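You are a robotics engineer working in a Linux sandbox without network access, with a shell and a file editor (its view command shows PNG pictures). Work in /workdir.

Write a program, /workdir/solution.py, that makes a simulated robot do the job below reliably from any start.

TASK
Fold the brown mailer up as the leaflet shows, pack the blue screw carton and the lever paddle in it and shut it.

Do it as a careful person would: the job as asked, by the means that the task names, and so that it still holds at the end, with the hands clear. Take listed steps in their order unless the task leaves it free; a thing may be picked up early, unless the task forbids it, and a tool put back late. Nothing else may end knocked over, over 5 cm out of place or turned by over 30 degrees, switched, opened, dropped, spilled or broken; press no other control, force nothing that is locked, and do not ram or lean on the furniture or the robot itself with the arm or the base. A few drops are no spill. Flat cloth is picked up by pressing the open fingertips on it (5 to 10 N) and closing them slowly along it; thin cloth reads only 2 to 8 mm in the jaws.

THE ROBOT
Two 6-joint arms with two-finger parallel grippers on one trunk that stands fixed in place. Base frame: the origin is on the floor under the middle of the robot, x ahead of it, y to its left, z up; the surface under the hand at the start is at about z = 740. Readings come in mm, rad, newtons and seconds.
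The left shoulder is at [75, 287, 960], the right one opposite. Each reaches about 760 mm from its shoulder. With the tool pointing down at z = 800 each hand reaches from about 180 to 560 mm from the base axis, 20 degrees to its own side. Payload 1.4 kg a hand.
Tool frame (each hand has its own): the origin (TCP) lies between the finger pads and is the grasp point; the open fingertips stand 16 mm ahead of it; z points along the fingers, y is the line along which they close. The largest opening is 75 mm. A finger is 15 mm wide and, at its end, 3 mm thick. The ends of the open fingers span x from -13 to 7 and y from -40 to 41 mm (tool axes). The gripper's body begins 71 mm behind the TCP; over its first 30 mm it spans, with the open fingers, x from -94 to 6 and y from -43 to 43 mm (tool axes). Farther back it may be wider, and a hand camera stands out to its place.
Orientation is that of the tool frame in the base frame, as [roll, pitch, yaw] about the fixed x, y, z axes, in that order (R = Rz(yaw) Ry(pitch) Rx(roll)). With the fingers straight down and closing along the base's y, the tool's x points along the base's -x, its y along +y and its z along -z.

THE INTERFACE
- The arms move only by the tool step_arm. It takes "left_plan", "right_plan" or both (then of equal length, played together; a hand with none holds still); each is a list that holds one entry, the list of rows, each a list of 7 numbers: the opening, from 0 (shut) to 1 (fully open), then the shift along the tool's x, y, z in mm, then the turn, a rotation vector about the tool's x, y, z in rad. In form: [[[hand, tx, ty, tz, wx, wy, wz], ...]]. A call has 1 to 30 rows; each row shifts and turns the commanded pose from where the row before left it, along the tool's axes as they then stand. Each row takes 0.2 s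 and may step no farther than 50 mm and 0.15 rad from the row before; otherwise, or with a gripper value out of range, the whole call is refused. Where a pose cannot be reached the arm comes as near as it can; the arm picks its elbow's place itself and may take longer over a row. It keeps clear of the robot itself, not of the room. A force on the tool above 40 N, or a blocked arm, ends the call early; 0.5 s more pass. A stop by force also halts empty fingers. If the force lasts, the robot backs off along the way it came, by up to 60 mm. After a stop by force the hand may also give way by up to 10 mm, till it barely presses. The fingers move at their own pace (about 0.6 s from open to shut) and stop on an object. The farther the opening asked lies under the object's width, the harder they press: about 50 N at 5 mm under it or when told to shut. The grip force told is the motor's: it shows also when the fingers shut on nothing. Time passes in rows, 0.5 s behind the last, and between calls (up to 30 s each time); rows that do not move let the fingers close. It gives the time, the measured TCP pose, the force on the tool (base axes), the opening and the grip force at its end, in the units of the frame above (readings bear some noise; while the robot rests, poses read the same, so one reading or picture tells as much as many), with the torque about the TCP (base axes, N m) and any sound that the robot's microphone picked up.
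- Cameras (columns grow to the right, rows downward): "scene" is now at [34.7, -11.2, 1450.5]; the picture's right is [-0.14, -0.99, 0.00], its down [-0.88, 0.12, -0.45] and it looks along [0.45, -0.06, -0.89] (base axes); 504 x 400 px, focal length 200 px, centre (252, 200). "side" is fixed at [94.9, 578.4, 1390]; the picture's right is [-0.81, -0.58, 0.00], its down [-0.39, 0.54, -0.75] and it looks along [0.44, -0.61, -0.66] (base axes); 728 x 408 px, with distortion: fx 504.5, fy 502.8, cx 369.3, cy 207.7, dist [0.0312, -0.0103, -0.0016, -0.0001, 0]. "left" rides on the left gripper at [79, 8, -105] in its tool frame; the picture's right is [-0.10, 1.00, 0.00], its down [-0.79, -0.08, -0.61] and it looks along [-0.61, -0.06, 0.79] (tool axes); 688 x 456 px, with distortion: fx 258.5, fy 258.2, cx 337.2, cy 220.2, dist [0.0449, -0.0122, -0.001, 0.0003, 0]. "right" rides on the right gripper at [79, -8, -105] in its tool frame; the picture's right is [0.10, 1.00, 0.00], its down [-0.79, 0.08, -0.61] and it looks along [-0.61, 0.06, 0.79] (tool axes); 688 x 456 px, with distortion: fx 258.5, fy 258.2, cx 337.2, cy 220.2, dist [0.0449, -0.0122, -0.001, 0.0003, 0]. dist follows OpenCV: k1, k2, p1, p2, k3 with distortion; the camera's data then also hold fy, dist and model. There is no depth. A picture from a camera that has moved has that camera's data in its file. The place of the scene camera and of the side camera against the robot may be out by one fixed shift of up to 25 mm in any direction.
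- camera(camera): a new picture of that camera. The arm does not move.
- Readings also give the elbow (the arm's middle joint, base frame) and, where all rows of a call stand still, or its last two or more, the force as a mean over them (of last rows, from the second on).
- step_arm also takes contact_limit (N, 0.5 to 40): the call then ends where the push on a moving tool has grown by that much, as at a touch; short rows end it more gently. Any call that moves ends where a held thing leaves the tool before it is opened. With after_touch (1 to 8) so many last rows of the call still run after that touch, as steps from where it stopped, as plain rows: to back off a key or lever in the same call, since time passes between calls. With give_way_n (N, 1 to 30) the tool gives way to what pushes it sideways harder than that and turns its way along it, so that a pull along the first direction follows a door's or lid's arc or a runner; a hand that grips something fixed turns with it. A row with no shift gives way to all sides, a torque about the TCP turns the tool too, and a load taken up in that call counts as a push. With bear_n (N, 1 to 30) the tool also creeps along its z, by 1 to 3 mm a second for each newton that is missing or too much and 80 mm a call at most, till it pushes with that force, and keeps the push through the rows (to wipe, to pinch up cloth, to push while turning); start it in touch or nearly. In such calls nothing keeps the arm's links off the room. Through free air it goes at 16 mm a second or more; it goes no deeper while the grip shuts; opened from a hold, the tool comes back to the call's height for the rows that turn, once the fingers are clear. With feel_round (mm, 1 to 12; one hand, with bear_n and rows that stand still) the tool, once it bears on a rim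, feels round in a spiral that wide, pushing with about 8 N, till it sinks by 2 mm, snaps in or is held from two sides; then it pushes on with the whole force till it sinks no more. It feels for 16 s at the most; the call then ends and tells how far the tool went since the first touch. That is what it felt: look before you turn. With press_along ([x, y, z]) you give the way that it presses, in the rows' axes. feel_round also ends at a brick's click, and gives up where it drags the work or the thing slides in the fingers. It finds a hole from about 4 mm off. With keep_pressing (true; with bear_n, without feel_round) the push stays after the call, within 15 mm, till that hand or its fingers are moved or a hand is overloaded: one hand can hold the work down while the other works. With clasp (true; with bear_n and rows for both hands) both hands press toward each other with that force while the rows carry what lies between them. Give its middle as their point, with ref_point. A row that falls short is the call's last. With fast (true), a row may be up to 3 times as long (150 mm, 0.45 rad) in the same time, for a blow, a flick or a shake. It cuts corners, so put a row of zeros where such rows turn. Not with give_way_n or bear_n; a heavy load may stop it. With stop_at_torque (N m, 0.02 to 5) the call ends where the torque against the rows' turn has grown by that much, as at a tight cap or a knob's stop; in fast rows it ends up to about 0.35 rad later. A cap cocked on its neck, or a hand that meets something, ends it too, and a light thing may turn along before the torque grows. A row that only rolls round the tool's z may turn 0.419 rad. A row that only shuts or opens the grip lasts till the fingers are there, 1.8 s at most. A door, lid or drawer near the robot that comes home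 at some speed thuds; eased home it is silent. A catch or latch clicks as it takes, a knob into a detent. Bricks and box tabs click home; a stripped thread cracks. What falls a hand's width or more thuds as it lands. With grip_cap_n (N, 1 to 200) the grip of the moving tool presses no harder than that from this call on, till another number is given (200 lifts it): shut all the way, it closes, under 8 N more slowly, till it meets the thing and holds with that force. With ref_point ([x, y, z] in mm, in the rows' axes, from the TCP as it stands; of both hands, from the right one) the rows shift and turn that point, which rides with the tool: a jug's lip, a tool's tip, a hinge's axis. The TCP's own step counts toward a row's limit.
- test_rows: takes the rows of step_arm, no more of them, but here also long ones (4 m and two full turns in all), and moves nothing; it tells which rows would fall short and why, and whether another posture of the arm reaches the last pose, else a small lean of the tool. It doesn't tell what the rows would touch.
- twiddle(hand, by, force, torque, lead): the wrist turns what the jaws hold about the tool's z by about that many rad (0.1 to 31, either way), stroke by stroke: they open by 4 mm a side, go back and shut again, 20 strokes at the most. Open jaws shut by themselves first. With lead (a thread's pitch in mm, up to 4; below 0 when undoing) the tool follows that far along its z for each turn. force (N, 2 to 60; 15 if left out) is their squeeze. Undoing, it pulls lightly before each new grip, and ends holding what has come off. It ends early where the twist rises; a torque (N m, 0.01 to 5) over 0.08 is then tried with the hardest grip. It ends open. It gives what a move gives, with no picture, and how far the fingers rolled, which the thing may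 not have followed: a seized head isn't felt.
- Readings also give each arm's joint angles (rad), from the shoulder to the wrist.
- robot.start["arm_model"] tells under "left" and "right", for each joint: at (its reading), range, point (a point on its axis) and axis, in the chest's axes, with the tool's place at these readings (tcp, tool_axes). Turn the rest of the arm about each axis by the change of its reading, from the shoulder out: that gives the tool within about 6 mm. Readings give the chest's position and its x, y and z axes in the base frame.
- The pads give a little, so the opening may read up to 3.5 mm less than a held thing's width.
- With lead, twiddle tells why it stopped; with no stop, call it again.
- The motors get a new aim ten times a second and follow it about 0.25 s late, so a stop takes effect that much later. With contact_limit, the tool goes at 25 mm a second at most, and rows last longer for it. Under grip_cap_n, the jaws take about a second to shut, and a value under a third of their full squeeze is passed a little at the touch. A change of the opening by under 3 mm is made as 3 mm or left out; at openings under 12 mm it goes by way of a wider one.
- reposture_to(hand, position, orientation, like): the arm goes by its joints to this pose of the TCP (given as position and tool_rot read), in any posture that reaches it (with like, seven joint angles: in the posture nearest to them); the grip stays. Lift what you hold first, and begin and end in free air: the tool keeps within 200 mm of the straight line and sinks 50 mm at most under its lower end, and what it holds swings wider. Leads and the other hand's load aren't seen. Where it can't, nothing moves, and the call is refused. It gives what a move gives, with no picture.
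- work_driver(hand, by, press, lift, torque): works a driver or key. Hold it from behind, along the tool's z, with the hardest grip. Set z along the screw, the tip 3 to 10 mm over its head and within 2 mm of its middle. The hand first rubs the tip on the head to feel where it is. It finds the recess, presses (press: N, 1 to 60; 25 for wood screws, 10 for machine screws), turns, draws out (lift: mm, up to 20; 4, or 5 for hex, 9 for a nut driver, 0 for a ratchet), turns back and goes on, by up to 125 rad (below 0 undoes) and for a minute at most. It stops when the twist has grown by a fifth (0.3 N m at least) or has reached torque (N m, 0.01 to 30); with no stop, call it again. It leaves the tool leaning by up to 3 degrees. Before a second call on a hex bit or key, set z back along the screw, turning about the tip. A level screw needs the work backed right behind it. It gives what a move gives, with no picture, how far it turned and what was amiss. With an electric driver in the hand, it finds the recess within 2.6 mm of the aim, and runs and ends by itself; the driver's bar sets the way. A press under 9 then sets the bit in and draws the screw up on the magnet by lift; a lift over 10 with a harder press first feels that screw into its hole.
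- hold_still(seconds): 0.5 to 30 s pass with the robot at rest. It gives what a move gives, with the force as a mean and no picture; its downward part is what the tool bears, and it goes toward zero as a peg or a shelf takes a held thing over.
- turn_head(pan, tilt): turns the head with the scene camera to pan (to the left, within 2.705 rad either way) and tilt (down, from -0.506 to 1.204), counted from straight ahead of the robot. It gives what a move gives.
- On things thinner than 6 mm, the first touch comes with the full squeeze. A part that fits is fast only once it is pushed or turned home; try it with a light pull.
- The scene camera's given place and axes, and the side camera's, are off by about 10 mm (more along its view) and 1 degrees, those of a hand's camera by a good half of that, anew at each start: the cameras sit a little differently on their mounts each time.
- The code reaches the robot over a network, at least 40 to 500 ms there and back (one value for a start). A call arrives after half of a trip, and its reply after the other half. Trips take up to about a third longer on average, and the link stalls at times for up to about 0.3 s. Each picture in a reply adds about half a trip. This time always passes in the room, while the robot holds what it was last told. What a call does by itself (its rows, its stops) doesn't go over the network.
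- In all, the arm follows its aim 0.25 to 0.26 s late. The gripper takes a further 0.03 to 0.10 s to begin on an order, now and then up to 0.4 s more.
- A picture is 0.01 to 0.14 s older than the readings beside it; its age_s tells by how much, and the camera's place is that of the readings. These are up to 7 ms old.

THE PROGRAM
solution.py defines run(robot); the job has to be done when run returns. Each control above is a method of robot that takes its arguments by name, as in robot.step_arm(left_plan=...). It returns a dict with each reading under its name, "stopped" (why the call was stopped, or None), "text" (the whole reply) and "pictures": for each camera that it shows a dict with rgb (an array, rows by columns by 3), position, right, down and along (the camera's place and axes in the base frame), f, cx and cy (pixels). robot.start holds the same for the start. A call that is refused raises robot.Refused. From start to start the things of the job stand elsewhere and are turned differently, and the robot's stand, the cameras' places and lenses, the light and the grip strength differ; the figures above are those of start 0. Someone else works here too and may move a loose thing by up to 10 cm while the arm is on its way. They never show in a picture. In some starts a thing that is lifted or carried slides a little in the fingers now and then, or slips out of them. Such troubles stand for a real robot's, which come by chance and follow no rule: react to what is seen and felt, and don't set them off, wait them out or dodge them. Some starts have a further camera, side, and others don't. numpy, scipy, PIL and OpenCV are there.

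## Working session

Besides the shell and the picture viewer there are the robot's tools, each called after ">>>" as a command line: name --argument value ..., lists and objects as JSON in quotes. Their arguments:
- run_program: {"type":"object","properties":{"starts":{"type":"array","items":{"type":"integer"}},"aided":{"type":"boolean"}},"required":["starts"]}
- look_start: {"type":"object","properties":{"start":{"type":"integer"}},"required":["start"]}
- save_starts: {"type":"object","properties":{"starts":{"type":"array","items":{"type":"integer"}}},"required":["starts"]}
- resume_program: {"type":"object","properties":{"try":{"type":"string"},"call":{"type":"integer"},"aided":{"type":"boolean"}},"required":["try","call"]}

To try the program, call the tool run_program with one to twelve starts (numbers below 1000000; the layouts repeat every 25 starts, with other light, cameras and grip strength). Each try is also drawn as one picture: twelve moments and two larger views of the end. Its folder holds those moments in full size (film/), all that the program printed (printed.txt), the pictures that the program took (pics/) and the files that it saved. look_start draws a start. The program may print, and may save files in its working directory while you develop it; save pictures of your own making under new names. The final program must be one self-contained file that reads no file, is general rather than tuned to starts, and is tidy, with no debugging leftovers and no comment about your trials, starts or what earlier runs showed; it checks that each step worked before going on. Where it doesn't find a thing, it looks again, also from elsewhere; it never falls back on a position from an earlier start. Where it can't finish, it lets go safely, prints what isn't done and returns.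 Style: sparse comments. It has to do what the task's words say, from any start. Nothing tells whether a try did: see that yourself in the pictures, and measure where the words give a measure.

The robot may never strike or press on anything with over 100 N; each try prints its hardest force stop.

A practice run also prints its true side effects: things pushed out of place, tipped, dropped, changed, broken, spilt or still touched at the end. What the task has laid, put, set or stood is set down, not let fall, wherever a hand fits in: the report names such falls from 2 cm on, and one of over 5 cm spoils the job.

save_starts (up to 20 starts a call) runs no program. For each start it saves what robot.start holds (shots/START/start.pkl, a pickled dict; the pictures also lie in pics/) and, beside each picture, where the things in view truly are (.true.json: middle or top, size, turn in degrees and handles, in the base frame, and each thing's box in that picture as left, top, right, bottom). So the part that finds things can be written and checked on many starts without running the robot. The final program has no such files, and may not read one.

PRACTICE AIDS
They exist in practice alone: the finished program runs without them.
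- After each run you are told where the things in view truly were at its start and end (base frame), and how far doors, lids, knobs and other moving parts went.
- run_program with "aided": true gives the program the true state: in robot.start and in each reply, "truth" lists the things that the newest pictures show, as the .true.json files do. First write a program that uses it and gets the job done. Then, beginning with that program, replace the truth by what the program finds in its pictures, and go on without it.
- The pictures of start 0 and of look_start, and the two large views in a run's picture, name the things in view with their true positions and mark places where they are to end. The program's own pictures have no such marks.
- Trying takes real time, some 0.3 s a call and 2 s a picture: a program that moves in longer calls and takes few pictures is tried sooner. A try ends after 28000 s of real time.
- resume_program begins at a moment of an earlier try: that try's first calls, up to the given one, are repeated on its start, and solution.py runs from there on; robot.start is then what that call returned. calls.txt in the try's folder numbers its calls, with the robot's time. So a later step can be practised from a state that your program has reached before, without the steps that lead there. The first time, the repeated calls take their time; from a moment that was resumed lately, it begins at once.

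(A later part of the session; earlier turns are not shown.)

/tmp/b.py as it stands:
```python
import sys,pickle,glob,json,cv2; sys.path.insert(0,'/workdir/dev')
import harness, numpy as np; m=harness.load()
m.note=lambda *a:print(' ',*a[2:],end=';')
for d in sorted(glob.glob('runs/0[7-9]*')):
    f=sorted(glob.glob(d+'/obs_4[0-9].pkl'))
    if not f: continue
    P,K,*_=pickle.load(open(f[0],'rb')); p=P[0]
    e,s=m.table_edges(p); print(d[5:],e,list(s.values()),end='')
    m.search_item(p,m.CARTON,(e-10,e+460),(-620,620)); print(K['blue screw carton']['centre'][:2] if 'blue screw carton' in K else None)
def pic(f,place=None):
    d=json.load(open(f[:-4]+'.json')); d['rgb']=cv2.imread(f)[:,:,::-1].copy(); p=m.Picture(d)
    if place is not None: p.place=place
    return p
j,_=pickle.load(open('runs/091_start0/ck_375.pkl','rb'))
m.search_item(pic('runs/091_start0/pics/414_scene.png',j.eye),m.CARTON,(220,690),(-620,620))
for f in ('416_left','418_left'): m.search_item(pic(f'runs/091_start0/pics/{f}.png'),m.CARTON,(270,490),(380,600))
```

>>> run_program --starts '[80,81,82,83,84,85,86,87,88,89,90,91]' --aided true

```text
start 80: the program ran to its end; ended at 889 s after 474 calls; force stops 1, the hardest at 40 N; side effects: none; picture: runs/116_start80/film.png
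truly, at the start (base frame, mm): brown mailer middle [333.0, 52.0, 741.0], turned -64.0 degrees; blue screw carton middle [319.0, 394.0, 750.0], turned 158.0 degrees; brown mailer inside top [336.0, 54.0, 743.0], turned -64.0 degrees; lever paddle middle [400.0, -252.0, 748.0], turned 44.0 degrees; brown mailer left outer wall middle [277.0, 165.0, 741.0], turned to -0.0 degrees (shut 90.0, open 0.0); brown mailer left wall top middle [261.0, 197.0, 741.0], turned to 0.0 degrees (shut 90.0, open 0.0); brown mailer left back ear middle [361.0, 194.0, 741.0], turned to 0.0 degrees (shut 90.0, open 0.0); brown mailer left inner wall middle [246.0, 229.0, 741.0], turned to 0.0 degrees (shut 90.0, open 0.0); brown mailer left front ear middle [203.0, 116.0, 741.0], turned to -0.0 degrees (shut 90.0, open 0.0); brown mailer back wall middle [413.0, 91.0, 741.0], turned to -0.0 degrees (shut 90.0, open 0.0); brown mailer left lid wing middle [444.0, 225.0, 741.0], turned to 0.0 degrees (shut 90.0, open 0.0); brown mailer front wall middle [253.0, 13.0, 741.0], turned to 0.0 degrees (shut 90.0, open 0.0); brown mailer lid middle [491.0, 130.0, 741.0], turned to -0.0 degrees (shut 90.0, open 0.0); brown mailer right back ear middle [462.0, -13.0, 741.0], turned to 0.0 degrees (shut 90.0, open 0.0); brown mailer right outer wall middle [388.0, -61.0, 741.0], turned to -0.0 degrees (shut 90.0, open 0.0); brown mailer right front ear middle [305.0, -90.0, 741.0], turned to -0.0 degrees (shut 90.0, open 0.0)
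truly, at the end (base frame, mm): brown mailer middle [481.0, -11.0, 741.0], turned -86.0 degrees; blue screw carton middle [477.0, 24.0, 753.0], turned -177.0 degrees; brown mailer inside top [485.0, -11.0, 743.0], turned -86.0 degrees; lever paddle middle [482.0, -48.0, 751.0], turned -1.0 degrees; brown mailer right front ear middle [457.0, -104.0, 773.0], turned to 89.5 degrees (shut 90.0, open 0.0); brown mailer right wall top middle [488.0, -101.0, 807.0], turned to 88.9 degrees (shut 90.0, open 0.0); brown mailer right outer wall middle [489.0, -105.0, 774.0], turned to 89.6 degrees (shut 90.0, open 0.0)
truly, parts that move: brown mailer left outer wall turns from 90 (shut) to 0 (open) degrees: -0 at the start, -1 to 90.6 on the way, 89.6 at the end; brown mailer left wall top turns from 90 (shut) to 0 (open) degrees: 0 at the start, 0 to 98.8 on the way, 86.6 at the end; brown mailer left back ear turns from 90 (shut) to 0 (open) degrees: 0 at the start, -30.2 to 172 on the way, 89.5 at the end; brown mailer left inner wall turns from 90 (shut) to 0 (open) degrees: 0 at the start, 0 to 110.8 on the way, 92.8 at the end; brown mailer left front ear turns from 90 (shut) to 0 (open) degrees: -0 at the start, -67.6 to 152.5 on the way, 89.5 at the end; brown mailer back wall turns from 90 (shut) to 0 (open) degrees: -0 at the start, -0 to 147.7 on the way, 90.9 at the end; brown mailer left lid wing turns from 90 (shut) to 0 (open) degrees: 0 at the start, -0.9 to 172 on the way, 103.2 at the end; brown mailer front wall turns from 90 (shut) to 0 (open) degrees: 0 at the start, 0 to 157.9 on the way, 89.3 at the end

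start 81: the program ran to its end; ended at 948 s after 484 calls; force stops 1, the hardest at 40 N; side effects: none; picture: runs/116_start81/film.png
truly, at the start (base frame, mm): brown mailer middle [440.0, 163.0, 741.0], turned 141.0 degrees; blue screw carton middle [615.0, 385.0, 750.0], turned 148.0 degrees; brown mailer inside top [437.0, 160.0, 743.0], turned 141.0 degrees; lever paddle middle [486.0, -238.0, 748.0], turned 71.0 degrees; brown mailer right inner wall middle [287.0, 288.0, 741.0], turned to -0.0 degrees (shut 90.0, open 0.0); brown mailer right wall top middle [315.0, 266.0, 741.0], turned to -0.0 degrees (shut 90.0, open 0.0); brown mailer right front ear middle [406.0, 304.0, 741.0], turned to -0.0 degrees (shut 90.0, open 0.0); brown mailer right outer wall middle [342.0, 243.0, 741.0], turned to -0.0 degrees (shut 90.0, open 0.0); brown mailer tuck flap middle [275.0, -38.0, 741.0], turned to -0.0 degrees (shut 90.0, open 0.0); brown mailer left lid wing middle [410.0, -41.0, 741.0], turned to 0.0 degrees (shut 90.0, open 0.0); brown mailer right back ear middle [295.0, 168.0, 741.0], turned to -0.0 degrees (shut 90.0, open 0.0)
truly, at the end (base frame, mm): brown mailer middle [483.0, -19.0, 741.0], turned -85.0 degrees; blue screw carton middle [477.0, 16.0, 753.0], turned -170.0 degrees; brown mailer inside top [487.0, -19.0, 743.0], turned -85.0 degrees; lever paddle middle [488.0, -58.0, 751.0], turned 3.0 degrees; brown mailer right front ear middle [460.0, -112.0, 773.0], turned to 89.5 degrees (shut 90.0, open 0.0); brown mailer right wall top middle [492.0, -109.0, 807.0], turned to 87.3 degrees (shut 90.0, open 0.0); brown mailer right outer wall middle [492.0, -112.0, 774.0], turned to 89.6 degrees (shut 90.0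, open 0.0)
truly, parts that move: brown mailer right inner wall turns from 90 (shut) to 0 (open) degrees: -0 at the start, -0 to 112.2 on the way, 92.1 at the end; brown mailer right wall top turns from 90 (shut) to 0 (open) degrees: -0 at the start, -0 to 88.5 on the way, 87.3 at the end; brown mailer right front ear turns from 90 (shut) to 0 (open) degrees: -0 at the start, -67.7 to 152.3 on the way, 89.5 at the end; brown mailer right outer wall turns from 90 (shut) to 0 (open) degrees: -0 at the start, -0.4 to 90.4 on the way, 89.6 at the end; brown mailer tuck flap turns from 90 (shut) to 0 (open) degrees: -0 at the start, -0 to 132.1 on the way, 88.1 at the end; brown mailer left lid wing turns from 90 (shut) to 0 (open) degrees: 0 at the start, -0.8 to 172 on the way, 103.2 at the end; brown mailer right back ear turns from 90 (shut) to 0 (open) degrees: -0 at the start, -33.1 to 171.1 on the way, 89.5 at the end; brown mailer front wall turns from 90 (shut) to 0 (open) degrees: 0 at the start, 0 to 157.9 on the way, 89.3 at the end

start 82: the program ran to its end; ended at 977 s after 491 calls; force stops 0; side effects: none; picture: runs/116_start82/film.png
truly, at the start (base frame, mm): brown mailer middle [423.0, -167.0, 741.0], turned -25.0 degrees; blue screw carton middle [339.0, 257.0, 750.0], turned 139.0 degrees; brown mailer inside top [425.0, -163.0, 743.0], turned -25.0 degrees; lever paddle middle [400.0, -535.0, 748.0], turned 35.0 degrees; brown mailer front wall middle [386.0, -247.0, 741.0], turned to 0.0 degrees (shut 90.0, open 0.0); brown mailer left back ear middle [355.0, -39.0, 741.0], turned to 0.0 degrees (shut 90.0, open 0.0); brown mailer left inner wall middle [244.0, -84.0, 741.0], turned to -0.0 degrees (shut 90.0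, open 0.0); brown mailer left wall top middle [276.0, -99.0, 741.0], turned to -0.0 degrees (shut 90.0, open 0.0); brown mailer left outer wall middle [309.0, -114.0, 741.0], turned to -0.0 degrees (shut 90.0, open 0.0); brown mailer left lid wing middle [401.0, 38.0, 741.0], turned to 0.0 degrees (shut 90.0, open 0.0); brown mailer right front ear middle [491.0, -295.0, 741.0], turned to -0.0 degrees (shut 90.0, open 0.0); brown mailer left front ear middle [282.0, -198.0, 741.0], turned to -0.0 degrees (shut 90.0, open 0.0); brown mailer back wall middle [461.0, -86.0, 741.0], turned to -0.0 degrees (shut 90.0, open 0.0); brown mailer lid middle [497.0, -7.0, 741.0], turned to -0.0 degrees (shut 90.0, open 0.0); brown mailer right outer wall middle [538.0, -220.0, 741.0], turned to -0.0 degrees (shut 90.0, open 0.0); brown mailer right wall top middle [570.0, -235.0, 741.0], turned to 0.0 degrees (shut 90.0, open 0.0)
truly, at the end (base frame, mm): brown mailer middle [488.0, -7.0, 741.0], turned -87.0 degrees; blue screw carton middle [487.0, 30.0, 753.0], turned -177.0 degrees; brown mailer inside top [492.0, -7.0, 743.0], turned -87.0 degrees; lever paddle middle [496.0, -42.0, 751.0], turned 1.0 degrees; brown mailer right front ear middle [462.0, -99.0, 773.0], turned to 89.5 degrees (shut 90.0, open 0.0); brown mailer right wall top middle [493.0, -97.0, 807.0], turned to 89.2 degrees (shut 90.0, open 0.0)
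truly, parts that move: brown mailer front wall turns from 90 (shut) to 0 (open) degrees: 0 at the start, 0 to 158 on the way, 89.3 at the end; brown mailer left back ear turns from 90 (shut) to 0 (open) degrees: 0 at the start, -38 to 172 on the way, 89.5 at the end; brown mailer left inner wall turns from 90 (shut) to 0 (open) degrees: -0 at the start, -0.1 to 111.4 on the way, 89.9 at the end; brown mailer left wall top turns from 90 (shut) to 0 (open) degrees: -0 at the start, -1.1 to 90.3 on the way, 89.4 at the end; brown mailer left outer wall turns from 90 (shut) to 0 (open) degrees: -0 at the start, -0.5 to 90.7 on the way, 89.6 at the end; brown mailer left lid wing turns from 90 (shut) to 0 (open) degrees: 0 at the start, -0.2 to 172 on the way, 103.2 at the end; brown mailer right front ear turns from 90 (shut) to 0 (open) degrees: -0 at the start, -61.4 to 154.1 on the way, 89.5 at the end; brown mailer left front ear turns from 90 (shut) to 0 (open) degrees: -0 at the start, -68.2 to 153.6 on the way, 89.5 at the end

start 83: the program ran to its end; ended at 925 s after 508 calls; force stops 1, the hardest at 40 N; side effects: none; picture: runs/116_start83/film.png
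truly, at the start (base frame, mm): brown mailer middle [426.0, -13.0, 741.0], turned -79.0 degrees; blue screw carton middle [332.0, 430.0, 750.0], turned -137.0 degrees; brown mailer inside top [430.0, -12.0, 743.0], turned -79.0 degrees; lever paddle middle [528.0, -310.0, 748.0], turned -148.0 degrees; brown mailer left front ear middle [318.0, 83.0, 741.0], turned to -0.0 degrees (shut 90.0, open 0.0); brown mailer left wall top middle [395.0, 146.0, 741.0], turned to 0.0 degrees (shut 90.0, open 0.0); brown mailer left inner wall middle [388.0, 180.0, 741.0], turned to 0.0 degrees (shut 90.0, open 0.0); brown mailer left outer wall middle [402.0, 111.0, 741.0], turned to -0.0 degrees (shut 90.0, open 0.0); brown mailer front wall middle [339.0, -30.0, 741.0], turned to 0.0 degrees (shut 90.0, open 0.0); brown mailer left back ear middle [490.0, 116.0, 741.0], turned to 0.0 degrees (shut 90.0, open 0.0); brown mailer back wall middle [513.0, 4.0, 741.0], turned to -0.0 degrees (shut 90.0, open 0.0); brown mailer left lid wing middle [579.0, 124.0, 741.0], turned to 0.0 degrees (shut 90.0, open 0.0); brown mailer right front ear middle [361.0, -143.0, 741.0], turned to -0.0 degrees (shut 90.0, open 0.0); brown mailer right outer wall middle [450.0, -137.0, 741.0], turned to -0.0 degrees (shut 90.0, open 0.0); brown mailer right inner wall middle [463.0, -207.0, 741.0], turned to 0.0 degrees (shut 90.0, open 0.0); brown mailer lid middle [599.0, 20.0, 741.0], turned to -0.0 degrees (shut 90.0, open 0.0)
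truly, at the end (base frame, mm): brown mailer middle [486.0, -8.0, 741.0], turned -83.0 degrees; blue screw carton middle [480.0, 24.0, 753.0], turned -174.0 degrees; brown mailer inside top [490.0, -8.0, 743.0], turned -83.0 degrees; brown mailer right front ear middle [465.0, -102.0, 773.0], turned to 89.5 degrees (shut 90.0, open 0.0); brown mailer right wall top middle [497.0, -98.0, 807.0], turned to 84.0 degrees (shut 90.0, open 0.0); brown mailer left wall top middle [476.0, 81.0, 807.0], turned to 84.8 degrees (shut 90.0, open 0.0)
truly, parts that move: brown mailer left front ear turns from 90 (shut) to 0 (open) degrees: -0 at the start, -70.9 to 155.3 on the way, 89.5 at the end; brown mailer left wall top turns from 90 (shut) to 0 (open) degrees: 0 at the start, -0.7 to 99.2 on the way, 84.8 at the end; brown mailer left inner wall turns from 90 (shut) to 0 (open) degrees: 0 at the start, -0.1 to 99.8 on the way, 94.6 at the end; brown mailer left outer wall turns from 90 (shut) to 0 (open) degrees: -0 at the start, -0.2 to 90.5 on the way, 89.6 at the end; brown mailer front wall turns from 90 (shut) to 0 (open) degrees: 0 at the start, 0 to 158.9 on the way, 89.3 at the end; brown mailer left back ear turns from 90 (shut) to 0 (open) degrees: 0 at the start, -30.4 to 170.3 on the way, 89.5 at the end; brown mailer back wall turns from 90 (shut) to 0 (open) degrees: -0 at the start, -0 to 147.7 on the way, 90.9 at the end; brown mailer left lid wing turns from 90 (shut) to 0 (open) degrees: 0 at the start, -1.6 to 172 on the way, 103.2 at the end

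start 84: the program ran to its end; ended at 1015 s after 476 calls; force stops 0; side effects: none; picture: runs/116_start84/film.png
truly, at the start (base frame, mm): brown mailer middle [405.0, -69.0, 741.0], turned 178.0 degrees; blue screw carton middle [424.0, 200.0, 750.0], turned -14.0 degrees; brown mailer inside top [405.0, -73.0, 743.0], turned 178.0 degrees; lever paddle middle [269.0, -423.0, 748.0], turned -164.0 degrees; brown mailer right front ear middle [293.0, 23.0, 741.0], turned to -0.0 degrees (shut 90.0, open 0.0); brown mailer right outer wall middle [279.0, -65.0, 741.0], turned to -0.0 degrees (shut 90.0, open 0.0); brown mailer right wall top middle [243.0, -63.0, 741.0], turned to -0.0 degrees (shut 90.0, open 0.0); brown mailer right inner wall middle [208.0, -62.0, 741.0], turned to -0.0 degrees (shut 90.0, open 0.0); brown mailer right lid wing middle [293.0, -242.0, 741.0], turned to 0.0 degrees (shut 90.0, open 0.0); brown mailer front wall middle [408.0, 20.0, 741.0], turned to 0.0 degrees (shut 90.0, open 0.0); brown mailer lid middle [399.0, -245.0, 741.0], turned to -0.0 degrees (shut 90.0, open 0.0); brown mailer right back ear middle [287.0, -153.0, 741.0], turned to 0.0 degrees (shut 90.0, open 0.0); brown mailer back wall middle [402.0, -158.0, 741.0], turned to -0.0 degrees (shut 90.0, open 0.0); brown mailer tuck flap middle [396.0, -329.0, 741.0], turned to -0.0 degrees (shut 90.0, open 0.0); brown mailer left lid wing middle [505.0, -249.0, 741.0], turned to 0.0 degrees (shut 90.0, open 0.0); brown mailer left back ear middle [517.0, -160.0, 741.0], turned to 0.0 degrees (shut 90.0, open 0.0)
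truly, at the end (base frame, mm): brown mailer middle [495.0, -12.0, 741.0], turned -86.0 degrees; blue screw carton middle [500.0, 23.0, 753.0], turned 1.0 degrees; brown mailer inside top [499.0, -12.0, 743.0], turned -86.0 degrees; lever paddle middle [503.0, -50.0, 751.0], turned -178.0 degrees; brown mailer right front ear middle [470.0, -104.0, 773.0], turned to 89.5 degrees (shut 90.0, open 0.0); brown mailer right wall top middle [501.0, -102.0, 807.0], turned to 88.0 degrees (shut 90.0, open 0.0)
truly, parts that move: brown mailer right front ear turns from 90 (shut) to 0 (open) degrees: -0 at the start, -68.2 to 152.1 on the way, 89.5 at the end; brown mailer right outer wall turns from 90 (shut) to 0 (open) degrees: -0 at the start, -0.1 to 90.4 on the way, 89.6 at the end; brown mailer right wall top turns from 90 (shut) to 0 (open) degrees: -0 at the start, -0.1 to 89.8 on the way, 88 at the end; brown mailer right inner wall turns from 90 (shut) to 0 (open) degrees: -0 at the start, -0.1 to 112.7 on the way, 91.3 at the end; brown mailer right lid wing turns from 90 (shut) to 0 (open) degrees: 0 at the start, 0 to 172 on the way, 103.1 at the end; brown mailer front wall turns from 90 (shut) to 0 (open) degrees: 0 at the start, 0 to 158 on the way, 89.3 at the end; brown mailer lid turns from 90 (shut) to 0 (open) degrees: -0 at the start, -43.5 to 91.5 on the way, 91.5 at the end; brown mailer right back ear turns from 90 (shut) to 0 (open) degrees: 0 at the start, -27.9 to 166.9 on the way, 89.5 at the end

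start 85: the program ran to its end; ended at 1024 s after 481 calls; force stops 0; side effects: none; picture: runs/116_start85/film.png
truly, at the start (base frame, mm): brown mailer middle [544.0, -71.0, 741.0], turned 136.0 degrees; blue screw carton middle [516.0, 201.0, 750.0], turned 173.0 degrees; brown mailer inside top [541.0, -74.0, 743.0], turned 136.0 degrees; lever paddle middle [454.0, -538.0, 748.0], turned -157.0 degrees; brown mailer tuck flap middle [363.0, -258.0, 741.0], turned to -0.0 degrees (shut 90.0, open 0.0); brown mailer right inner wall middle [402.0, 66.0, 741.0], turned to 0.0 degrees (shut 90.0, open 0.0); brown mailer left lid wing middle [497.0, -272.0, 741.0], turned to 0.0 degrees (shut 90.0, open 0.0); brown mailer right wall top middle [428.0, 42.0, 741.0], turned to 0.0 degrees (shut 90.0, open 0.0)
truly, at the end (base frame, mm): brown mailer middle [478.0, -13.0, 741.0], turned -86.0 degrees; blue screw carton middle [477.0, 21.0, 753.0], turned -174.0 degrees; brown mailer inside top [482.0, -12.0, 743.0], turned -86.0 degrees; lever paddle middle [491.0, -56.0, 751.0], turned -177.0 degrees; brown mailer right front ear middle [453.0, -105.0, 773.0], turned to 89.5 degrees (shut 90.0, open 0.0); brown mailer right wall top middle [484.0, -103.0, 807.0], turned to 89.0 degrees (shut 90.0, open 0.0); brown mailer right outer wall middle [484.0, -106.0, 774.0], turned to 89.6 degrees (shut 90.0, open 0.0)
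truly, parts that move: brown mailer tuck flap turns from 90 (shut) to 0 (open) degrees: -0 at the start, -0 to 127.1 on the way, 88.1 at the end; brown mailer right inner wall turns from 90 (shut) to 0 (open) degrees: 0 at the start, 0 to 112.9 on the way, 90.4 at the end; brown mailer left lid wing turns from 90 (shut) to 0 (open) degrees: 0 at the start, -1.2 to 172 on the way, 103.2 at the end; brown mailer right wall top turns from 90 (shut) to 0 (open) degrees: 0 at the start, -0.1 to 90.4 on the way, 89 at the end; brown mailer lid turns from 90 (shut) to 0 (open) degrees: -0 at the start, -43.6 to 91.5 on the way, 91.5 at the end; brown mailer right lid wing turns from 90 (shut) to 0 (open) degrees: 0 at the start, 0 to 172 on the way, 103.1 at the end; brown mailer left back ear turns from 90 (shut) to 0 (open) degrees: 0 at the start, -30.1 to 172 on the way, 89.5 at the end; brown mailer back wall turns from 90 (shut) to 0 (open) degrees: -0 at the start, -0 to 147.6 on the way, 90.9 at the end

start 86: the program ran to its end; ended at 958 s after 512 calls; force stops 4, the hardest at 40 N; side effects: none; picture: runs/116_start86/film.png
truly, at the start (base frame, mm): brown mailer middle [441.0, 52.0, 741.0], turned -54.0 degrees; blue screw carton middle [494.0, 451.0, 750.0], turned -24.0 degrees; brown mailer inside top [445.0, 55.0, 743.0], turned -54.0 degrees; lever paddle middle [436.0, -191.0, 748.0], turned -34.0 degrees; brown mailer front wall middle [370.0, 0.0, 741.0], turned to 0.0 degrees (shut 90.0, open 0.0); brown mailer right front ear middle [439.0, -92.0, 741.0], turned to -0.0 degrees (shut 90.0, open 0.0); brown mailer left front ear middle [303.0, 93.0, 741.0], turned to -0.0 degrees (shut 90.0, open 0.0); brown mailer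 left inner wall middle [325.0, 211.0, 741.0], turned to -0.0 degrees (shut 90.0, open 0.0); brown mailer left wall top middle [346.0, 183.0, 741.0], turned to -0.0 degrees (shut 90.0, open 0.0); brown mailer right outer wall middle [516.0, -49.0, 741.0], turned to -0.0 degrees (shut 90.0, open 0.0); brown mailer left outer wall middle [367.0, 154.0, 741.0], turned to -0.0 degrees (shut 90.0, open 0.0); brown mailer right wall top middle [537.0, -78.0, 741.0], turned to 0.0 degrees (shut 90.0, open 0.0); brown mailer right inner wall middle [558.0, -106.0, 741.0], turned to 0.0 degrees (shut 90.0, open 0.0); brown mailer left back ear middle [444.0, 197.0, 741.0], turned to 0.0 degrees (shut 90.0, open 0.0); brown mailer back wall middle [513.0, 105.0, 741.0], turned to -0.0 degrees (shut 90.0, open 0.0); brown mailer right back ear middle [580.0, 12.0, 741.0], turned to 0.0 degrees (shut 90.0, open 0.0)
truly, at the end (base frame, mm): brown mailer middle [476.0, -4.0, 741.0], turned -85.0 degrees; blue screw carton middle [467.0, 36.0, 753.0], turned 7.0 degrees; brown mailer inside top [480.0, -4.0, 743.0], turned -85.0 degrees; lever paddle middle [475.0, -48.0, 751.0], turned 1.0 degrees; brown mailer right front ear middle [452.0, -97.0, 773.0], turned to 89.5 degrees (shut 90.0, open 0.0); brown mailer right wall top middle [484.0, -94.0, 807.0], turned to 82.2 degrees (shut 90.0, open 0.0); brown mailer left wall top middle [467.0, 85.0, 807.0], turned to 89.9 degrees (shut 90.0, open 0.0)
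truly, parts that move: brown mailer front wall turns from 90 (shut) to 0 (open) degrees: 0 at the start, 0 to 157.7 on the way, 89.3 at the end; brown mailer right front ear turns from 90 (shut) to 0 (open) degrees: -0 at the start, -60.5 to 153.1 on the way, 89.5 at the end; brown mailer left front ear turns from 90 (shut) to 0 (open) degrees: -0 at the start, -67.1 to 155.8 on the way, 89.5 at the end; brown mailer left inner wall turns from 90 (shut) to 0 (open) degrees: -0 at the start, -0 to 110.3 on the way, 89.5 at the end; brown mailer left wall top turns from 90 (shut) to 0 (open) degrees: -0 at the start, -0 to 99.2 on the way, 89.9 at the end; brown mailer right outer wall turns from 90 (shut) to 0 (open) degrees: -0 at the start, -0.1 to 90.4 on the way, 89.6 at the end; brown mailer left outer wall turns from 90 (shut) to 0 (open) degrees: -0 at the start, -0.5 to 90.5 on the way, 89.6 at the end; brown mailer right wall top turns from 90 (shut) to 0 (open) degrees: 0 at the start, 0 to 83.7 on the way, 82.2 at the end

start 87: the program ran to its end; ended at 1030 s after 492 calls; force stops 0; side effects: none; picture: runs/116_start87/film.png
truly, at the start (base frame, mm): brown mailer middle [435.0, 82.0, 741.0], turned -103.0 degrees; blue screw carton middle [395.0, 345.0, 750.0], turned -47.0 degrees; brown mailer inside top [439.0, 81.0, 743.0], turned -103.0 degrees; lever paddle middle [666.0, -159.0, 748.0], turned -92.0 degrees; brown mailer left front ear middle [376.0, 214.0, 741.0], turned to -0.0 degrees (shut 90.0, open 0.0); brown mailer front wall middle [348.0, 102.0, 741.0], turned to 0.0 degrees (shut 90.0, open 0.0); brown mailer left outer wall middle [464.0, 204.0, 741.0], turned to -0.0 degrees (shut 90.0, open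 0.0); brown mailer left wall top middle [472.0, 239.0, 741.0], turned to 0.0 degrees (shut 90.0, open 0.0); brown mailer left inner wall middle [480.0, 274.0, 741.0], turned to 0.0 degrees (shut 90.0, open 0.0); brown mailer left back ear middle [547.0, 174.0, 741.0], turned to 0.0 degrees (shut 90.0, open 0.0); brown mailer right front ear middle [323.0, -10.0, 741.0], turned to -0.0 degrees (shut 90.0, open 0.0); brown mailer back wall middle [522.0, 61.0, 741.0], turned to -0.0 degrees (shut 90.0, open 0.0); brown mailer right outer wall middle [406.0, -41.0, 741.0], turned to -0.0 degrees (shut 90.0, open 0.0); brown mailer left lid wing middle [631.0, 144.0, 741.0], turned to 0.0 degrees (shut 90.0, open 0.0); brown mailer right wall top middle [398.0, -76.0, 741.0], turned to 0.0 degrees (shut 90.0, open 0.0); brown mailer right inner wall middle [389.0, -110.0, 741.0], turned to 0.0 degrees (shut 90.0, open 0.0)
truly, at the end (base frame, mm): brown mailer middle [494.0, -18.0, 741.0], turned -86.0 degrees; blue screw carton middle [494.0, 16.0, 753.0], turned 1.0 degrees; brown mailer inside top [498.0, -18.0, 743.0], turned -86.0 degrees; lever paddle middle [499.0, -56.0, 751.0], turned -175.0 degrees; brown mailer right front ear middle [468.0, -110.0, 773.0], turned to 89.5 degrees (shut 90.0, open 0.0); brown mailer right wall top middle [500.0, -108.0, 807.0], turned to 83.4 degrees (shut 90.0, open 0.0); brown mailer right outer wall middle [500.0, -112.0, 774.0], turned to 89.6 degrees (shut 90.0, open 0.0)
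truly, parts that move: brown mailer left front ear turns from 90 (shut) to 0 (open) degrees: -0 at the start, -65 to 155.6 on the way, 89.5 at the end; brown mailer front wall turns from 90 (shut) to 0 (open) degrees: 0 at the start, 0 to 158.7 on the way, 89.3 at the end; brown mailer left outer wall turns from 90 (shut) to 0 (open) degrees: -0 at the start, -0.2 to 90.5 on the way, 89.6 at the end; brown mailer left wall top turns from 90 (shut) to 0 (open) degrees: 0 at the start, -0.4 to 99.1 on the way, 85 at the end; brown mailer left inner wall turns from 90 (shut) to 0 (open) degrees: 0 at the start, 0 to 110.8 on the way, 94.4 at the end; brown mailer left back ear turns from 90 (shut) to 0 (open) degrees: 0 at the start, -27.6 to 171.3 on the way, 89.5 at the end; brown mailer right front ear turns from 90 (shut) to 0 (open) degrees: -0 at the start, -70 to 153.8 on the way, 89.5 at the end; brown mailer back wall turns from 90 (shut) to 0 (open) degrees: -0 at the start, -0 to 146.4 on the way, 90.9 at the end

start 88: the program ran to its end; ended at 1013 s after 576 calls; force stops 1, the hardest at 40 N; side effects: none; picture: runs/116_start88/film.png
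truly, at the start (base frame, mm): brown mailer middle [447.0, -45.0, 741.0], turned -145.0 degrees; blue screw carton middle [396.0, 209.0, 750.0], turned 31.0 degrees; brown mailer inside top [449.0, -48.0, 743.0], turned -145.0 degrees; lever paddle middle [280.0, -260.0, 748.0], turned -26.0 degrees; brown mailer right wall top middle [314.0, -139.0, 741.0], turned to 0.0 degrees (shut 90.0, open 0.0); brown mailer right inner wall middle [286.0, -159.0, 741.0], turned to 0.0 degrees (shut 90.0, open 0.0); brown mailer right outer wall middle [344.0, -118.0, 741.0], turned to -0.0 degrees (shut 90.0, open 0.0); brown mailer right front ear middle [302.0, -40.0, 741.0], turned to -0.0 degrees (shut 90.0, open 0.0); brown mailer right back ear middle [403.0, -183.0, 741.0], turned to 0.0 degrees (shut 90.0, open 0.0); brown mailer front wall middle [395.0, 27.0, 741.0], turned to 0.0 degrees (shut 90.0, open 0.0); brown mailer right lid wing middle [462.0, -251.0, 741.0], turned to 0.0 degrees (shut 90.0, open 0.0); brown mailer back wall middle [498.0, -118.0, 741.0], turned to -0.0 degrees (shut 90.0, open 0.0); brown mailer lid middle [548.0, -189.0, 741.0], turned to 0.0 degrees (shut 90.0, open 0.0); brown mailer left outer wall middle [549.0, 28.0, 741.0], turned to -0.0 degrees (shut 90.0, open 0.0); brown mailer left front ear middle [490.0, 93.0, 741.0], turned to -0.0 degrees (shut 90.0, open 0.0); brown mailer left back ear middle [591.0, -50.0, 741.0], turned to 0.0 degrees (shut 90.0, open 0.0)
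truly, at the end (base frame, mm): brown mailer middle [473.0, -19.0, 741.0], turned -86.0 degrees; blue screw carton middle [474.0, 15.0, 753.0], turned 4.0 degrees; brown mailer inside top [477.0, -18.0, 743.0], turned -86.0 degrees; lever paddle middle [474.0, -60.0, 760.0], turned -175.0 degrees; brown mailer right front ear middle [448.0, -111.0, 773.0], turned to 89.5 degrees (shut 90.0, open 0.0); brown mailer right wall top middle [479.0, -109.0, 807.0], turned to 88.8 degrees (shut 90.0, open 0.0)
truly, parts that move: brown mailer right wall top turns from 90 (shut) to 0 (open) degrees: 0 at the start, 0 to 90.2 on the way, 88.8 at the end; brown mailer right inner wall turns from 90 (shut) to 0 (open) degrees: 0 at the start, 0 to 111.8 on the way, 90.5 at the end; brown mailer right outer wall turns from 90 (shut) to 0 (open) degrees: -0 at the start, -0.1 to 90.4 on the way, 89.6 at the end; brown mailer right front ear turns from 90 (shut) to 0 (open) degrees: -0 at the start, -66.9 to 155.4 on the way, 89.5 at the end; brown mailer right back ear turns from 90 (shut) to 0 (open) degrees: 0 at the start, -27.9 to 171.4 on the way, 89.5 at the end; brown mailer front wall turns from 90 (shut) to 0 (open) degrees: 0 at the start, 0 to 157.6 on the way, 89.3 at the end; brown mailer right lid wing turns from 90 (shut) to 0 (open) degrees: 0 at the start, -1.4 to 172 on the way, 103.1 at the end; brown mailer back wall turns from 90 (shut) to 0 (open) degrees: -0 at the start, -0.1 to 146.6 on the way, 90.9 at the end

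start 89: the program ran to its end; ended at 1062 s after 513 calls; force stops 0; side effects: none; picture: runs/116_start89/film.png
truly, at the start (base frame, mm): brown mailer middle [422.0, 19.0, 741.0], turned -109.0 degrees; blue screw carton middle [329.0, 334.0, 750.0], turned 147.0 degrees; brown mailer inside top [425.0, 18.0, 743.0], turned -109.0 degrees; lever paddle middle [480.0, -321.0, 748.0], turned 10.0 degrees; brown mailer right wall top middle [368.0, -134.0, 741.0], turned to 0.0 degrees (shut 90.0, open 0.0); brown mailer right inner wall middle [356.0, -167.0, 741.0], turned to 0.0 degrees (shut 90.0, open 0.0); brown mailer right front ear middle [301.0, -60.0, 741.0], turned to -0.0 degrees (shut 90.0, open 0.0); brown mailer right outer wall middle [380.0, -100.0, 741.0], turned to -0.0 degrees (shut 90.0, open 0.0); brown mailer right back ear middle [466.0, -119.0, 741.0], turned to 0.0 degrees (shut 90.0, open 0.0); brown mailer front wall middle [338.0, 49.0, 741.0], turned to 0.0 degrees (shut 90.0, open 0.0); brown mailer back wall middle [506.0, -11.0, 741.0], turned to -0.0 degrees (shut 90.0, open 0.0); brown mailer right lid wing middle [553.0, -140.0, 741.0], turned to 0.0 degrees (shut 90.0, open 0.0); brown mailer left front ear middle [377.0, 157.0, 741.0], turned to -0.0 degrees (shut 90.0, open 0.0); brown mailer lid middle [588.0, -40.0, 741.0], turned to -0.0 degrees (shut 90.0, open 0.0); brown mailer left outer wall middle [464.0, 138.0, 741.0], turned to -0.0 degrees (shut 90.0, open 0.0); brown mailer left back ear middle [543.0, 98.0, 741.0], turned to 0.0 degrees (shut 90.0, open 0.0)
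truly, at the end (base frame, mm): brown mailer middle [475.0, -15.0, 741.0], turned -85.0 degrees; blue screw carton middle [473.0, 20.0, 753.0], turned -175.0 degrees; brown mailer inside top [479.0, -15.0, 743.0], turned -85.0 degrees; lever paddle middle [481.0, -53.0, 751.0], turned 4.0 degrees; brown mailer right front ear middle [452.0, -108.0, 773.0], turned to 89.5 degrees (shut 90.0, open 0.0); brown mailer right wall top middle [483.0, -105.0, 807.0], turned to 89.2 degrees (shut 90.0, open 0.0); brown mailer right outer wall middle [484.0, -108.0, 774.0], turned to 89.6 degrees (shut 90.0, open 0.0)
truly, parts that move: brown mailer right wall top turns from 90 (shut) to 0 (open) degrees: 0 at the start, 0 to 90.6 on the way, 89.2 at the end; brown mailer right inner wall turns from 90 (shut) to 0 (open) degrees: 0 at the start, -0.3 to 110.8 on the way, 90.2 at the end; brown mailer right front ear turns from 90 (shut) to 0 (open) degrees: -0 at the start, -67 to 152.9 on the way, 89.5 at the end; brown mailer right outer wall turns from 90 (shut) to 0 (open) degrees: -0 at the start, -0.1 to 90.4 on the way, 89.6 at the end; brown mailer right back ear turns from 90 (shut) to 0 (open) degrees: 0 at the start, -32.4 to 165.8 on the way, 89.5 at the end; brown mailer front wall turns from 90 (shut) to 0 (open) degrees: 0 at the start, 0 to 157.7 on the way, 89.3 at the end; brown mailer back wall turns from 90 (shut) to 0 (open) degrees: -0 at the start, -0 to 148.1 on the way, 90.9 at the end; brown mailer right lid wing turns from 90 (shut) to 0 (open) degrees: 0 at the start, -1.5 to 172 on the way, 103.1 at the end

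start 90: the program ran to its end; ended at 1081 s after 487 calls; force stops 1, the hardest at 40 N; side effects: none; picture: runs/116_start90/film.png
truly, at the start (base frame, mm): brown mailer middle [395.0, 48.0, 741.0], turned -55.0 degrees; blue screw carton middle [311.0, 351.0, 750.0], turned -17.0 degrees; brown mailer inside top [398.0, 51.0, 743.0], turned -55.0 degrees; lever paddle middle [519.0, -404.0, 748.0], turned 100.0 degrees; brown mailer right front ear middle [388.0, -96.0, 741.0], turned to -0.0 degrees (shut 90.0, open 0.0); brown mailer front wall middle [321.0, -2.0, 741.0], turned to 0.0 degrees (shut 90.0, open 0.0); brown mailer right outer wall middle [466.0, -56.0, 741.0], turned to -0.0 degrees (shut 90.0, open 0.0); brown mailer right wall top middle [486.0, -85.0, 741.0], turned to 0.0 degrees (shut 90.0, open 0.0); brown mailer right inner wall middle [506.0, -114.0, 741.0], turned to 0.0 degrees (shut 90.0, open 0.0); brown mailer left front ear middle [257.0, 93.0, 741.0], turned to -0.0 degrees (shut 90.0, open 0.0); brown mailer left inner wall middle [283.0, 211.0, 741.0], turned to 0.0 degrees (shut 90.0, open 0.0); brown mailer right back ear middle [532.0, 3.0, 741.0], turned to 0.0 degrees (shut 90.0, open 0.0); brown mailer left wall top middle [303.0, 182.0, 741.0], turned to 0.0 degrees (shut 90.0, open 0.0); brown mailer back wall middle [468.0, 99.0, 741.0], turned to -0.0 degrees (shut 90.0, open 0.0); brown mailer left outer wall middle [323.0, 152.0, 741.0], turned to -0.0 degrees (shut 90.0, open 0.0); brown mailer left back ear middle [402.0, 193.0, 741.0], turned to 0.0 degrees (shut 90.0, open 0.0)
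truly, at the end (base frame, mm): brown mailer middle [471.0, -7.0, 741.0], turned -83.0 degrees; blue screw carton middle [460.0, 22.0, 753.0], turned 10.0 degrees; brown mailer inside top [475.0, -6.0, 743.0], turned -83.0 degrees; lever paddle middle [473.0, -47.0, 751.0], turned -174.0 degrees; brown mailer right front ear middle [451.0, -100.0, 773.0], turned to 89.5 degrees (shut 90.0, open 0.0); brown mailer right wall top middle [482.0, -96.0, 807.0], turned to 90.1 degrees (shut 90.0, open 0.0)
truly, parts that move: brown mailer right front ear turns from 90 (shut) to 0 (open) degrees: -0 at the start, -60.9 to 157.4 on the way, 89.5 at the end; brown mailer front wall turns from 90 (shut) to 0 (open) degrees: 0 at the start, 0 to 157.9 on the way, 89.3 at the end; brown mailer right outer wall turns from 90 (shut) to 0 (open) degrees: -0 at the start, -0.1 to 90.4 on the way, 89.6 at the end; brown mailer right wall top turns from 90 (shut) to 0 (open) degrees: 0 at the start, -0.1 to 91.6 on the way, 90.1 at the end; brown mailer right inner wall turns from 90 (shut) to 0 (open) degrees: 0 at the start, -0.7 to 110.2 on the way, 89.3 at the end; brown mailer left front ear turns from 90 (shut) to 0 (open) degrees: -0 at the start, -67.6 to 155.3 on the way, 89.5 at the end; brown mailer left inner wall turns from 90 (shut) to 0 (open) degrees: 0 at the start, -0.6 to 100 on the way, 89.9 at the end; brown mailer right back ear turns from 90 (shut) to 0 (open) degrees: 0 at the start, -53 to 165.6 on the way, 89.5 at the end

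start 91: the program ran to its end; ended at 1210 s after 579 calls; force stops 8, the hardest at 56 N; side effects: none; picture: runs/116_start91/film.png
truly, at the start (base frame, mm): brown mailer middle [402.0, -59.0, 741.0], turned -64.0 degrees; blue screw carton middle [438.0, 294.0, 750.0], turned 100.0 degrees; brown mailer inside top [406.0, -57.0, 743.0], turned -64.0 degrees; lever paddle middle [338.0, -377.0, 748.0], turned 148.0 degrees; brown mailer left inner wall middle [314.0, 118.0, 741.0], turned to 0.0 degrees (shut 90.0, open 0.0); brown mailer left wall top middle [330.0, 86.0, 741.0], turned to 0.0 degrees (shut 90.0, open 0.0); brown mailer left front ear middle [273.0, 5.0, 741.0], turned to -0.0 degrees (shut 90.0, open 0.0); brown mailer left outer wall middle [346.0, 54.0, 741.0], turned to -0.0 degrees (shut 90.0, open 0.0); brown mailer front wall middle [323.0, -98.0, 741.0], turned to 0.0 degrees (shut 90.0, open 0.0); brown mailer right front ear middle [375.0, -201.0, 741.0], turned to -0.0 degrees (shut 90.0, open 0.0); brown mailer left back ear middle [430.0, 83.0, 741.0], turned to 0.0 degrees (shut 90.0, open 0.0); brown mailer right outer wall middle [458.0, -172.0, 741.0], turned to -0.0 degrees (shut 90.0, open 0.0); brown mailer right wall top middle [474.0, -204.0, 741.0], turned to 0.0 degrees (shut 90.0, open 0.0); brown mailer right inner wall middle [490.0, -235.0, 741.0], turned to 0.0 degrees (shut 90.0, open 0.0); brown mailer back wall middle [482.0, -19.0, 741.0], turned to -0.0 degrees (shut 90.0, open 0.0); brown mailer right back ear middle [532.0, -123.0, 741.0], turned to 0.0 degrees (shut 90.0, open 0.0)
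truly, at the end (base frame, mm): brown mailer middle [466.0, -10.0, 741.0], turned -125.0 degrees; blue screw carton middle [496.0, 17.0, 753.0], turned 146.0 degrees; brown mailer inside top [470.0, -12.0, 743.0], turned -125.0 degrees; lever paddle middle [451.0, -52.0, 751.0], turned 146.0 degrees; brown mailer right lid wing middle [429.0, -77.0, 843.0], turned to 103.0 degrees (shut 90.0, open 0.0); brown mailer right wall top middle [415.0, -84.0, 807.0], turned to 86.8 degrees (shut 90.0, open 0.0); brown mailer right back ear middle [441.0, -101.0, 772.0], turned to 89.5 degrees (shut 90.0, open 0.0); brown mailer right outer wall middle [413.0, -87.0, 774.0], turned to 89.6 degrees (shut 90.0, open 0.0)
truly, parts that move: brown mailer left inner wall turns from 90 (shut) to 0 (open) degrees: 0 at the start, 0 to 109.6 on the way, 96.9 at the end; brown mailer left wall top turns from 90 (shut) to 0 (open) degrees: 0 at the start, -2.4 to 82.5 on the way, 82.4 at the end; brown mailer left front ear turns from 90 (shut) to 0 (open) degrees: -0 at the start, -72.3 to 152.8 on the way, 89.5 at the end; brown mailer left outer wall turns from 90 (shut) to 0 (open) degrees: -0 at the start, -0 to 90.7 on the way, 89.6 at the end; brown mailer front wall turns from 90 (shut) to 0 (open) degrees: 0 at the start, -0.2 to 159.3 on the way, 89.5 at the end; brown mailer right front ear turns from 90 (shut) to 0 (open) degrees: -0 at the start, -66.3 to 157.3 on the way, 89.5 at the end; brown mailer left back ear turns from 90 (shut) to 0 (open) degrees: 0 at the start, -26.8 to 172 on the way, 89.5 at the end; brown mailer right outer wall turns from 90 (shut) to 0 (open) degrees: -0 at the start, -0.1 to 90.4 on the way, 89.6 at the end
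```

```bash
cd /workdir && python b.py 12 && for d in runs/116_*; do echo $d $(grep -h "^plant" $d/log.txt | sed 's/plant //; s/left/L/; s/right/R/' | tr -s ' ' | tr '\n' ' '); done; grep -h "END 15" runs/116_*/log.txt
```

```text
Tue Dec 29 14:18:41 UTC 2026
116_start80 [2@172 43] [3@196 48] [4@221 30] [5@268 82 -21] [6@309 91 82] [7@340 89 79] [8@406 90 82 68 80] [9@478 88 82 63 86 F1] [10@589 90 90 90] [11@680 87 93 90 89] [12@711] [13@746] [14@845 172 103 72 42] [15@889 92 88 103 103]
116_start81 [2@166 43] [3@190 50] [4@217 30] [5@266 83 -22] [6@309 92 83] [7@341 87 80] [8@416 90 82 71 90] [9@492 91 82 66 86] [10@638 88 91 90 F1] [11@722 90 90 90 87] [12@756] [13@795] [14@900 172 103 73 43] [15@948 92 88 103 103]
116_start83 [2@176 43] [3@200 48] [4@225 29] [5@272 82 -21] [6@311 90 82] [7@341 89 76] [8@408 89 82 69 88] [9@480 88 81 63 87] [10@592 86 94 90] [11@713 85 95 90 84 F1] [12@745] [13@779] [14@881 172 103 70 42] [15@924 92 88 103 103]
116_start86 [2@166 36 F2] [3@190 48] [4@219 18 F1] [5@266 82 -21] [6@307 91 82] [7@336 89 79] [8@406 89 84 68 84] [9@478 89 81 61 86 F1] [10@610 83 96 90] [11@725 90 89 90 82] [12@764] [13@801] [14@912 172 103 70 42] [15@958 92 88 103 103]
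116_start88 
  FAILED move the lever paddle aside the jaws missed the lever paddle
 [0.2@150 x2] [2@199 45] [3@219 47] [4@244 29] [5@290 81 -20] [6@329 91 81] [7@359 88 75] [8@424 90 82 64 85] [9@494 90 83 65 90] [10@621 90 90 90 F1] [11@696 89 90 90 89] [12@726] 
  FAILED pack the lever paddle the lever paddle is not in sight
 
  FAILED pack the lever paddle the lever paddle is not in sight
 [13@872 x4] [14@971 172 103 67 42] [15@1013 92 88 103 103]
116_start85 [2@206 45] [3@230 47] [4@260 29] [5@312 82 -22] [6@358 93 82] [7@390 87 79] [8@473 91 84 69 88] [9@554 88 83 66 82] [10@683 90 90 90] [11@771 88 91 90 89] [12@811] [13@854] [14@977 172 103 70 43] [15@1024 92 88 103 103]
116_start82 [2@157 42] [3@182 48] [4@209 30] [5@259 83 -24] [6@302 92 83] [7@332 88 78] [8@408 91 84 73 82] [9@480 88 83 66 82] [10@596 90 89 90] [11@704 90 90 90 89] [12@740] 
  FAILED pack the lever paddle the hand has lost its load
 [13@813 x2] [14@924 172 103 70 42] [15@977 92 88 103 103]
116_start84 [2@207 37] [3@232 48] [4@262 28] [5@314 82 -22] [6@360 93 82] [7@393 85 78] [8@468 90 84 68 81] [9@543 88 83 63 90] [10@677 90 90 90] [11@770 86 93 90 88] [12@806] [13@845] [14@965 172 103 71 42] [15@1014 92 88 103 103]
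116_start87 [2@229 45] [3@254 48] [4@285 28] [5@336 82 -21] [6@379 90 82] [7@412 87 78] [8@484 90 83 66 86] [9@563 87 82 62 86] [10@688 84 95 90] [11@783 85 94 90 84] [12@819] [13@858] [14@978 172 103 68 41] [15@1029 92 88 103 103]
116_start89 [2@212 45] [3@239 48] [4@270 26] [5@322 83 -21] [6@367 92 83] [7@399 88 81] [8@478 91 84 71 82] [9@562 88 82 63 84] [10@715 90 89 90] [11@815 90 90 90 89] [12@856] [13@896] [14@1014 172 103 67 43] [15@1062 92 88 103 103]
116_start90 [2@178 44] [3@205 48] [4@238 30] [5@292 85 -26] [6@339 93 85] [7@373 85 82] [8@457 92 84 77 85] [9@536 88 85 66 88] [10@685 90 89 90 F1] [11@818 90 90 90 90] [12@857] [13@904] [14@1026 172 103 67 43] [15@1081 92 88 103 103]
116_start91 [2@244 38 x2 F1] [3@268 48] [4@298 22] [5@348 82 -19] [6@393 93 82] [7@426 88 72] [8@506 91 81 63 85 F1] [9@586 81 84 62 90] [10@750 88 91 90 F1] [11@876 82 97 90 87 F1] [12@915] [13@958] [14@1084 172 103 70 43] 
  FAILED shut the lid the right hand cannot reach [409. -64. 866.]
 
  FAILED shut the lid stopped in row 20 (left hand): the force on the tool passed its limit at 56 N (the readings are from after the stop); the commande
 
  FAILED shut the lid stopped in row 18 (left hand): the force on the tool passed its limit at 40 N (the readings are from after the stop); the commande
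 
  FAILED shut the lid stopped in row 18 (left hand): the force on the tool passed its limit at 40 N (the readings are from after the stop); the commande
 
  FAILED shut the lid stopped in row 21 (left hand): the force on the tool passed its limit at 45 N (the readings are from after the stop); the commande
 
  ~~~~~~~~^^^^^^^
  File "/workdir/dev/p5_job.py", line 823, in ensure
  raise Failed(f"could not {what}")
  prog.Failed: could not shut the lid

runs/116_start80 L [ 1.8 -0.9 -4. ] L [ 0.2 0.8 -4.6] R [ 1.2 -6.8 -3.7] L [ 2.8 8.7 -4.2]
runs/116_start81 L [-2.3 1.9 -4.5] R [-0.3 -0.5 -3.5] R [ 3.1 -6.5 -3.3] R [ 2.3 -5.6 -3.3] L [ 2.3 7.5 -2.7]
runs/116_start82 R [ 1.5 0.3 -2.5] L [-0.4 4. -5.6] R [ 2.8 -10.2 -4.5] L [ 1.6 7.4 -6.7] L [ 0. 5.4 -6.4]
runs/116_start83 L [ 1.6 -1.4 -2.6] L [ 0.5 1.7 -3.2] R [ 1. -7.8 -4.2] L [ 5.8 6.9 -3.5] L [-1.1 2.2 -3.9] L [ 5.2 8.3 -3. ] L [-1. 0. -3.]
runs/116_start84 R [-0.6 1. -4.9] R [ 0.7 -2.3 -5.3] R [ 1.8 -10.1 -6.2] L [ 2.4 8.1 -6.2]
runs/116_start85 L [-1.6 1.6 -4.6] R [ 0.8 -1.6 -3.2] R [ 2.7 -8.9 -5. ] L [ 2.9 7.7 -2.3]
runs/116_start86 L [ 2. -5.7 -3.4] L [-0.4 1.4 -3.7] R [ 3.8 -11. -4.2] R [ 0.4 0.5 -4.3] L [ 4.9 10.8 -3.9] L [ 1.2 -0.7 -4.8] L [ 4.2 7.8 -3.6] L [ 0.6 3.4 -3.7]
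runs/116_start87 R [ 2.5 1.7 -2.7] R [ 1.2 0.6 -2.6] R [ 0.9 -6.9 -2.8] L [ 1. 6.2 -6.5]
runs/116_start88 R [ 0.3 -1.1 -1.8] R [ 2. -1.8 -2.6] R [ 4.8 -9. -4.8] R [-0.4 1. -4.4] L [ 3.5 8.9 -4.6]
runs/116_start89 R [ 4.9 8.3 -4.1] R [-1. -0.3 -4.4] R [ 0.8 -3. -3.6] R [ 4.4 -8.7 -4.5] R [-1.6 3. -2.3] R [ 2.6 -6.1 -3.2] L [ 5.4 12.6 -3.2] L [ 2. 1.3 -3.4]
runs/116_start90 L [ 2. -1.8 -2.7] L [ 1.8 2.8 -3. ] R [ 5.3 -8. -2.7] R [ 0.9 -0.8 -1.6] L [ 4.4 9.6 -4.8] L [-1.5 -1.9 -2.8] L [ 3.7 8.4 -4.6] L [ 0.4 0.9 -4.2]
runs/116_start91 L [ 3.6 -4.7 -3.6] L [-0.4 -1. -3.3] L [ 5.6 -11. -8. ] L [-0.7 2.3 -8.2] L [-0.8 1.4 -7.4] R [ 5.5 -8.1 -6.5] R [ 1.2 -1.4 -7.7] L [ 3.2 13.2 -4.6] L [ 3.3 9.4 -4.2]
END 15@889 92 88 103 103
END 15@948 92 88 103 103
END 15@977 92 88 103 103
END 15@924 92 88 103 103
END 15@1014 92 88 103 103
END 15@1024 92 88 103 103
END 15@958 92 88 103 103
END 15@1029 92 88 103 103
END 15@1013 92 88 103 103
END 15@1062 92 88 103 103
END 15@1081 92 88 103 103
```

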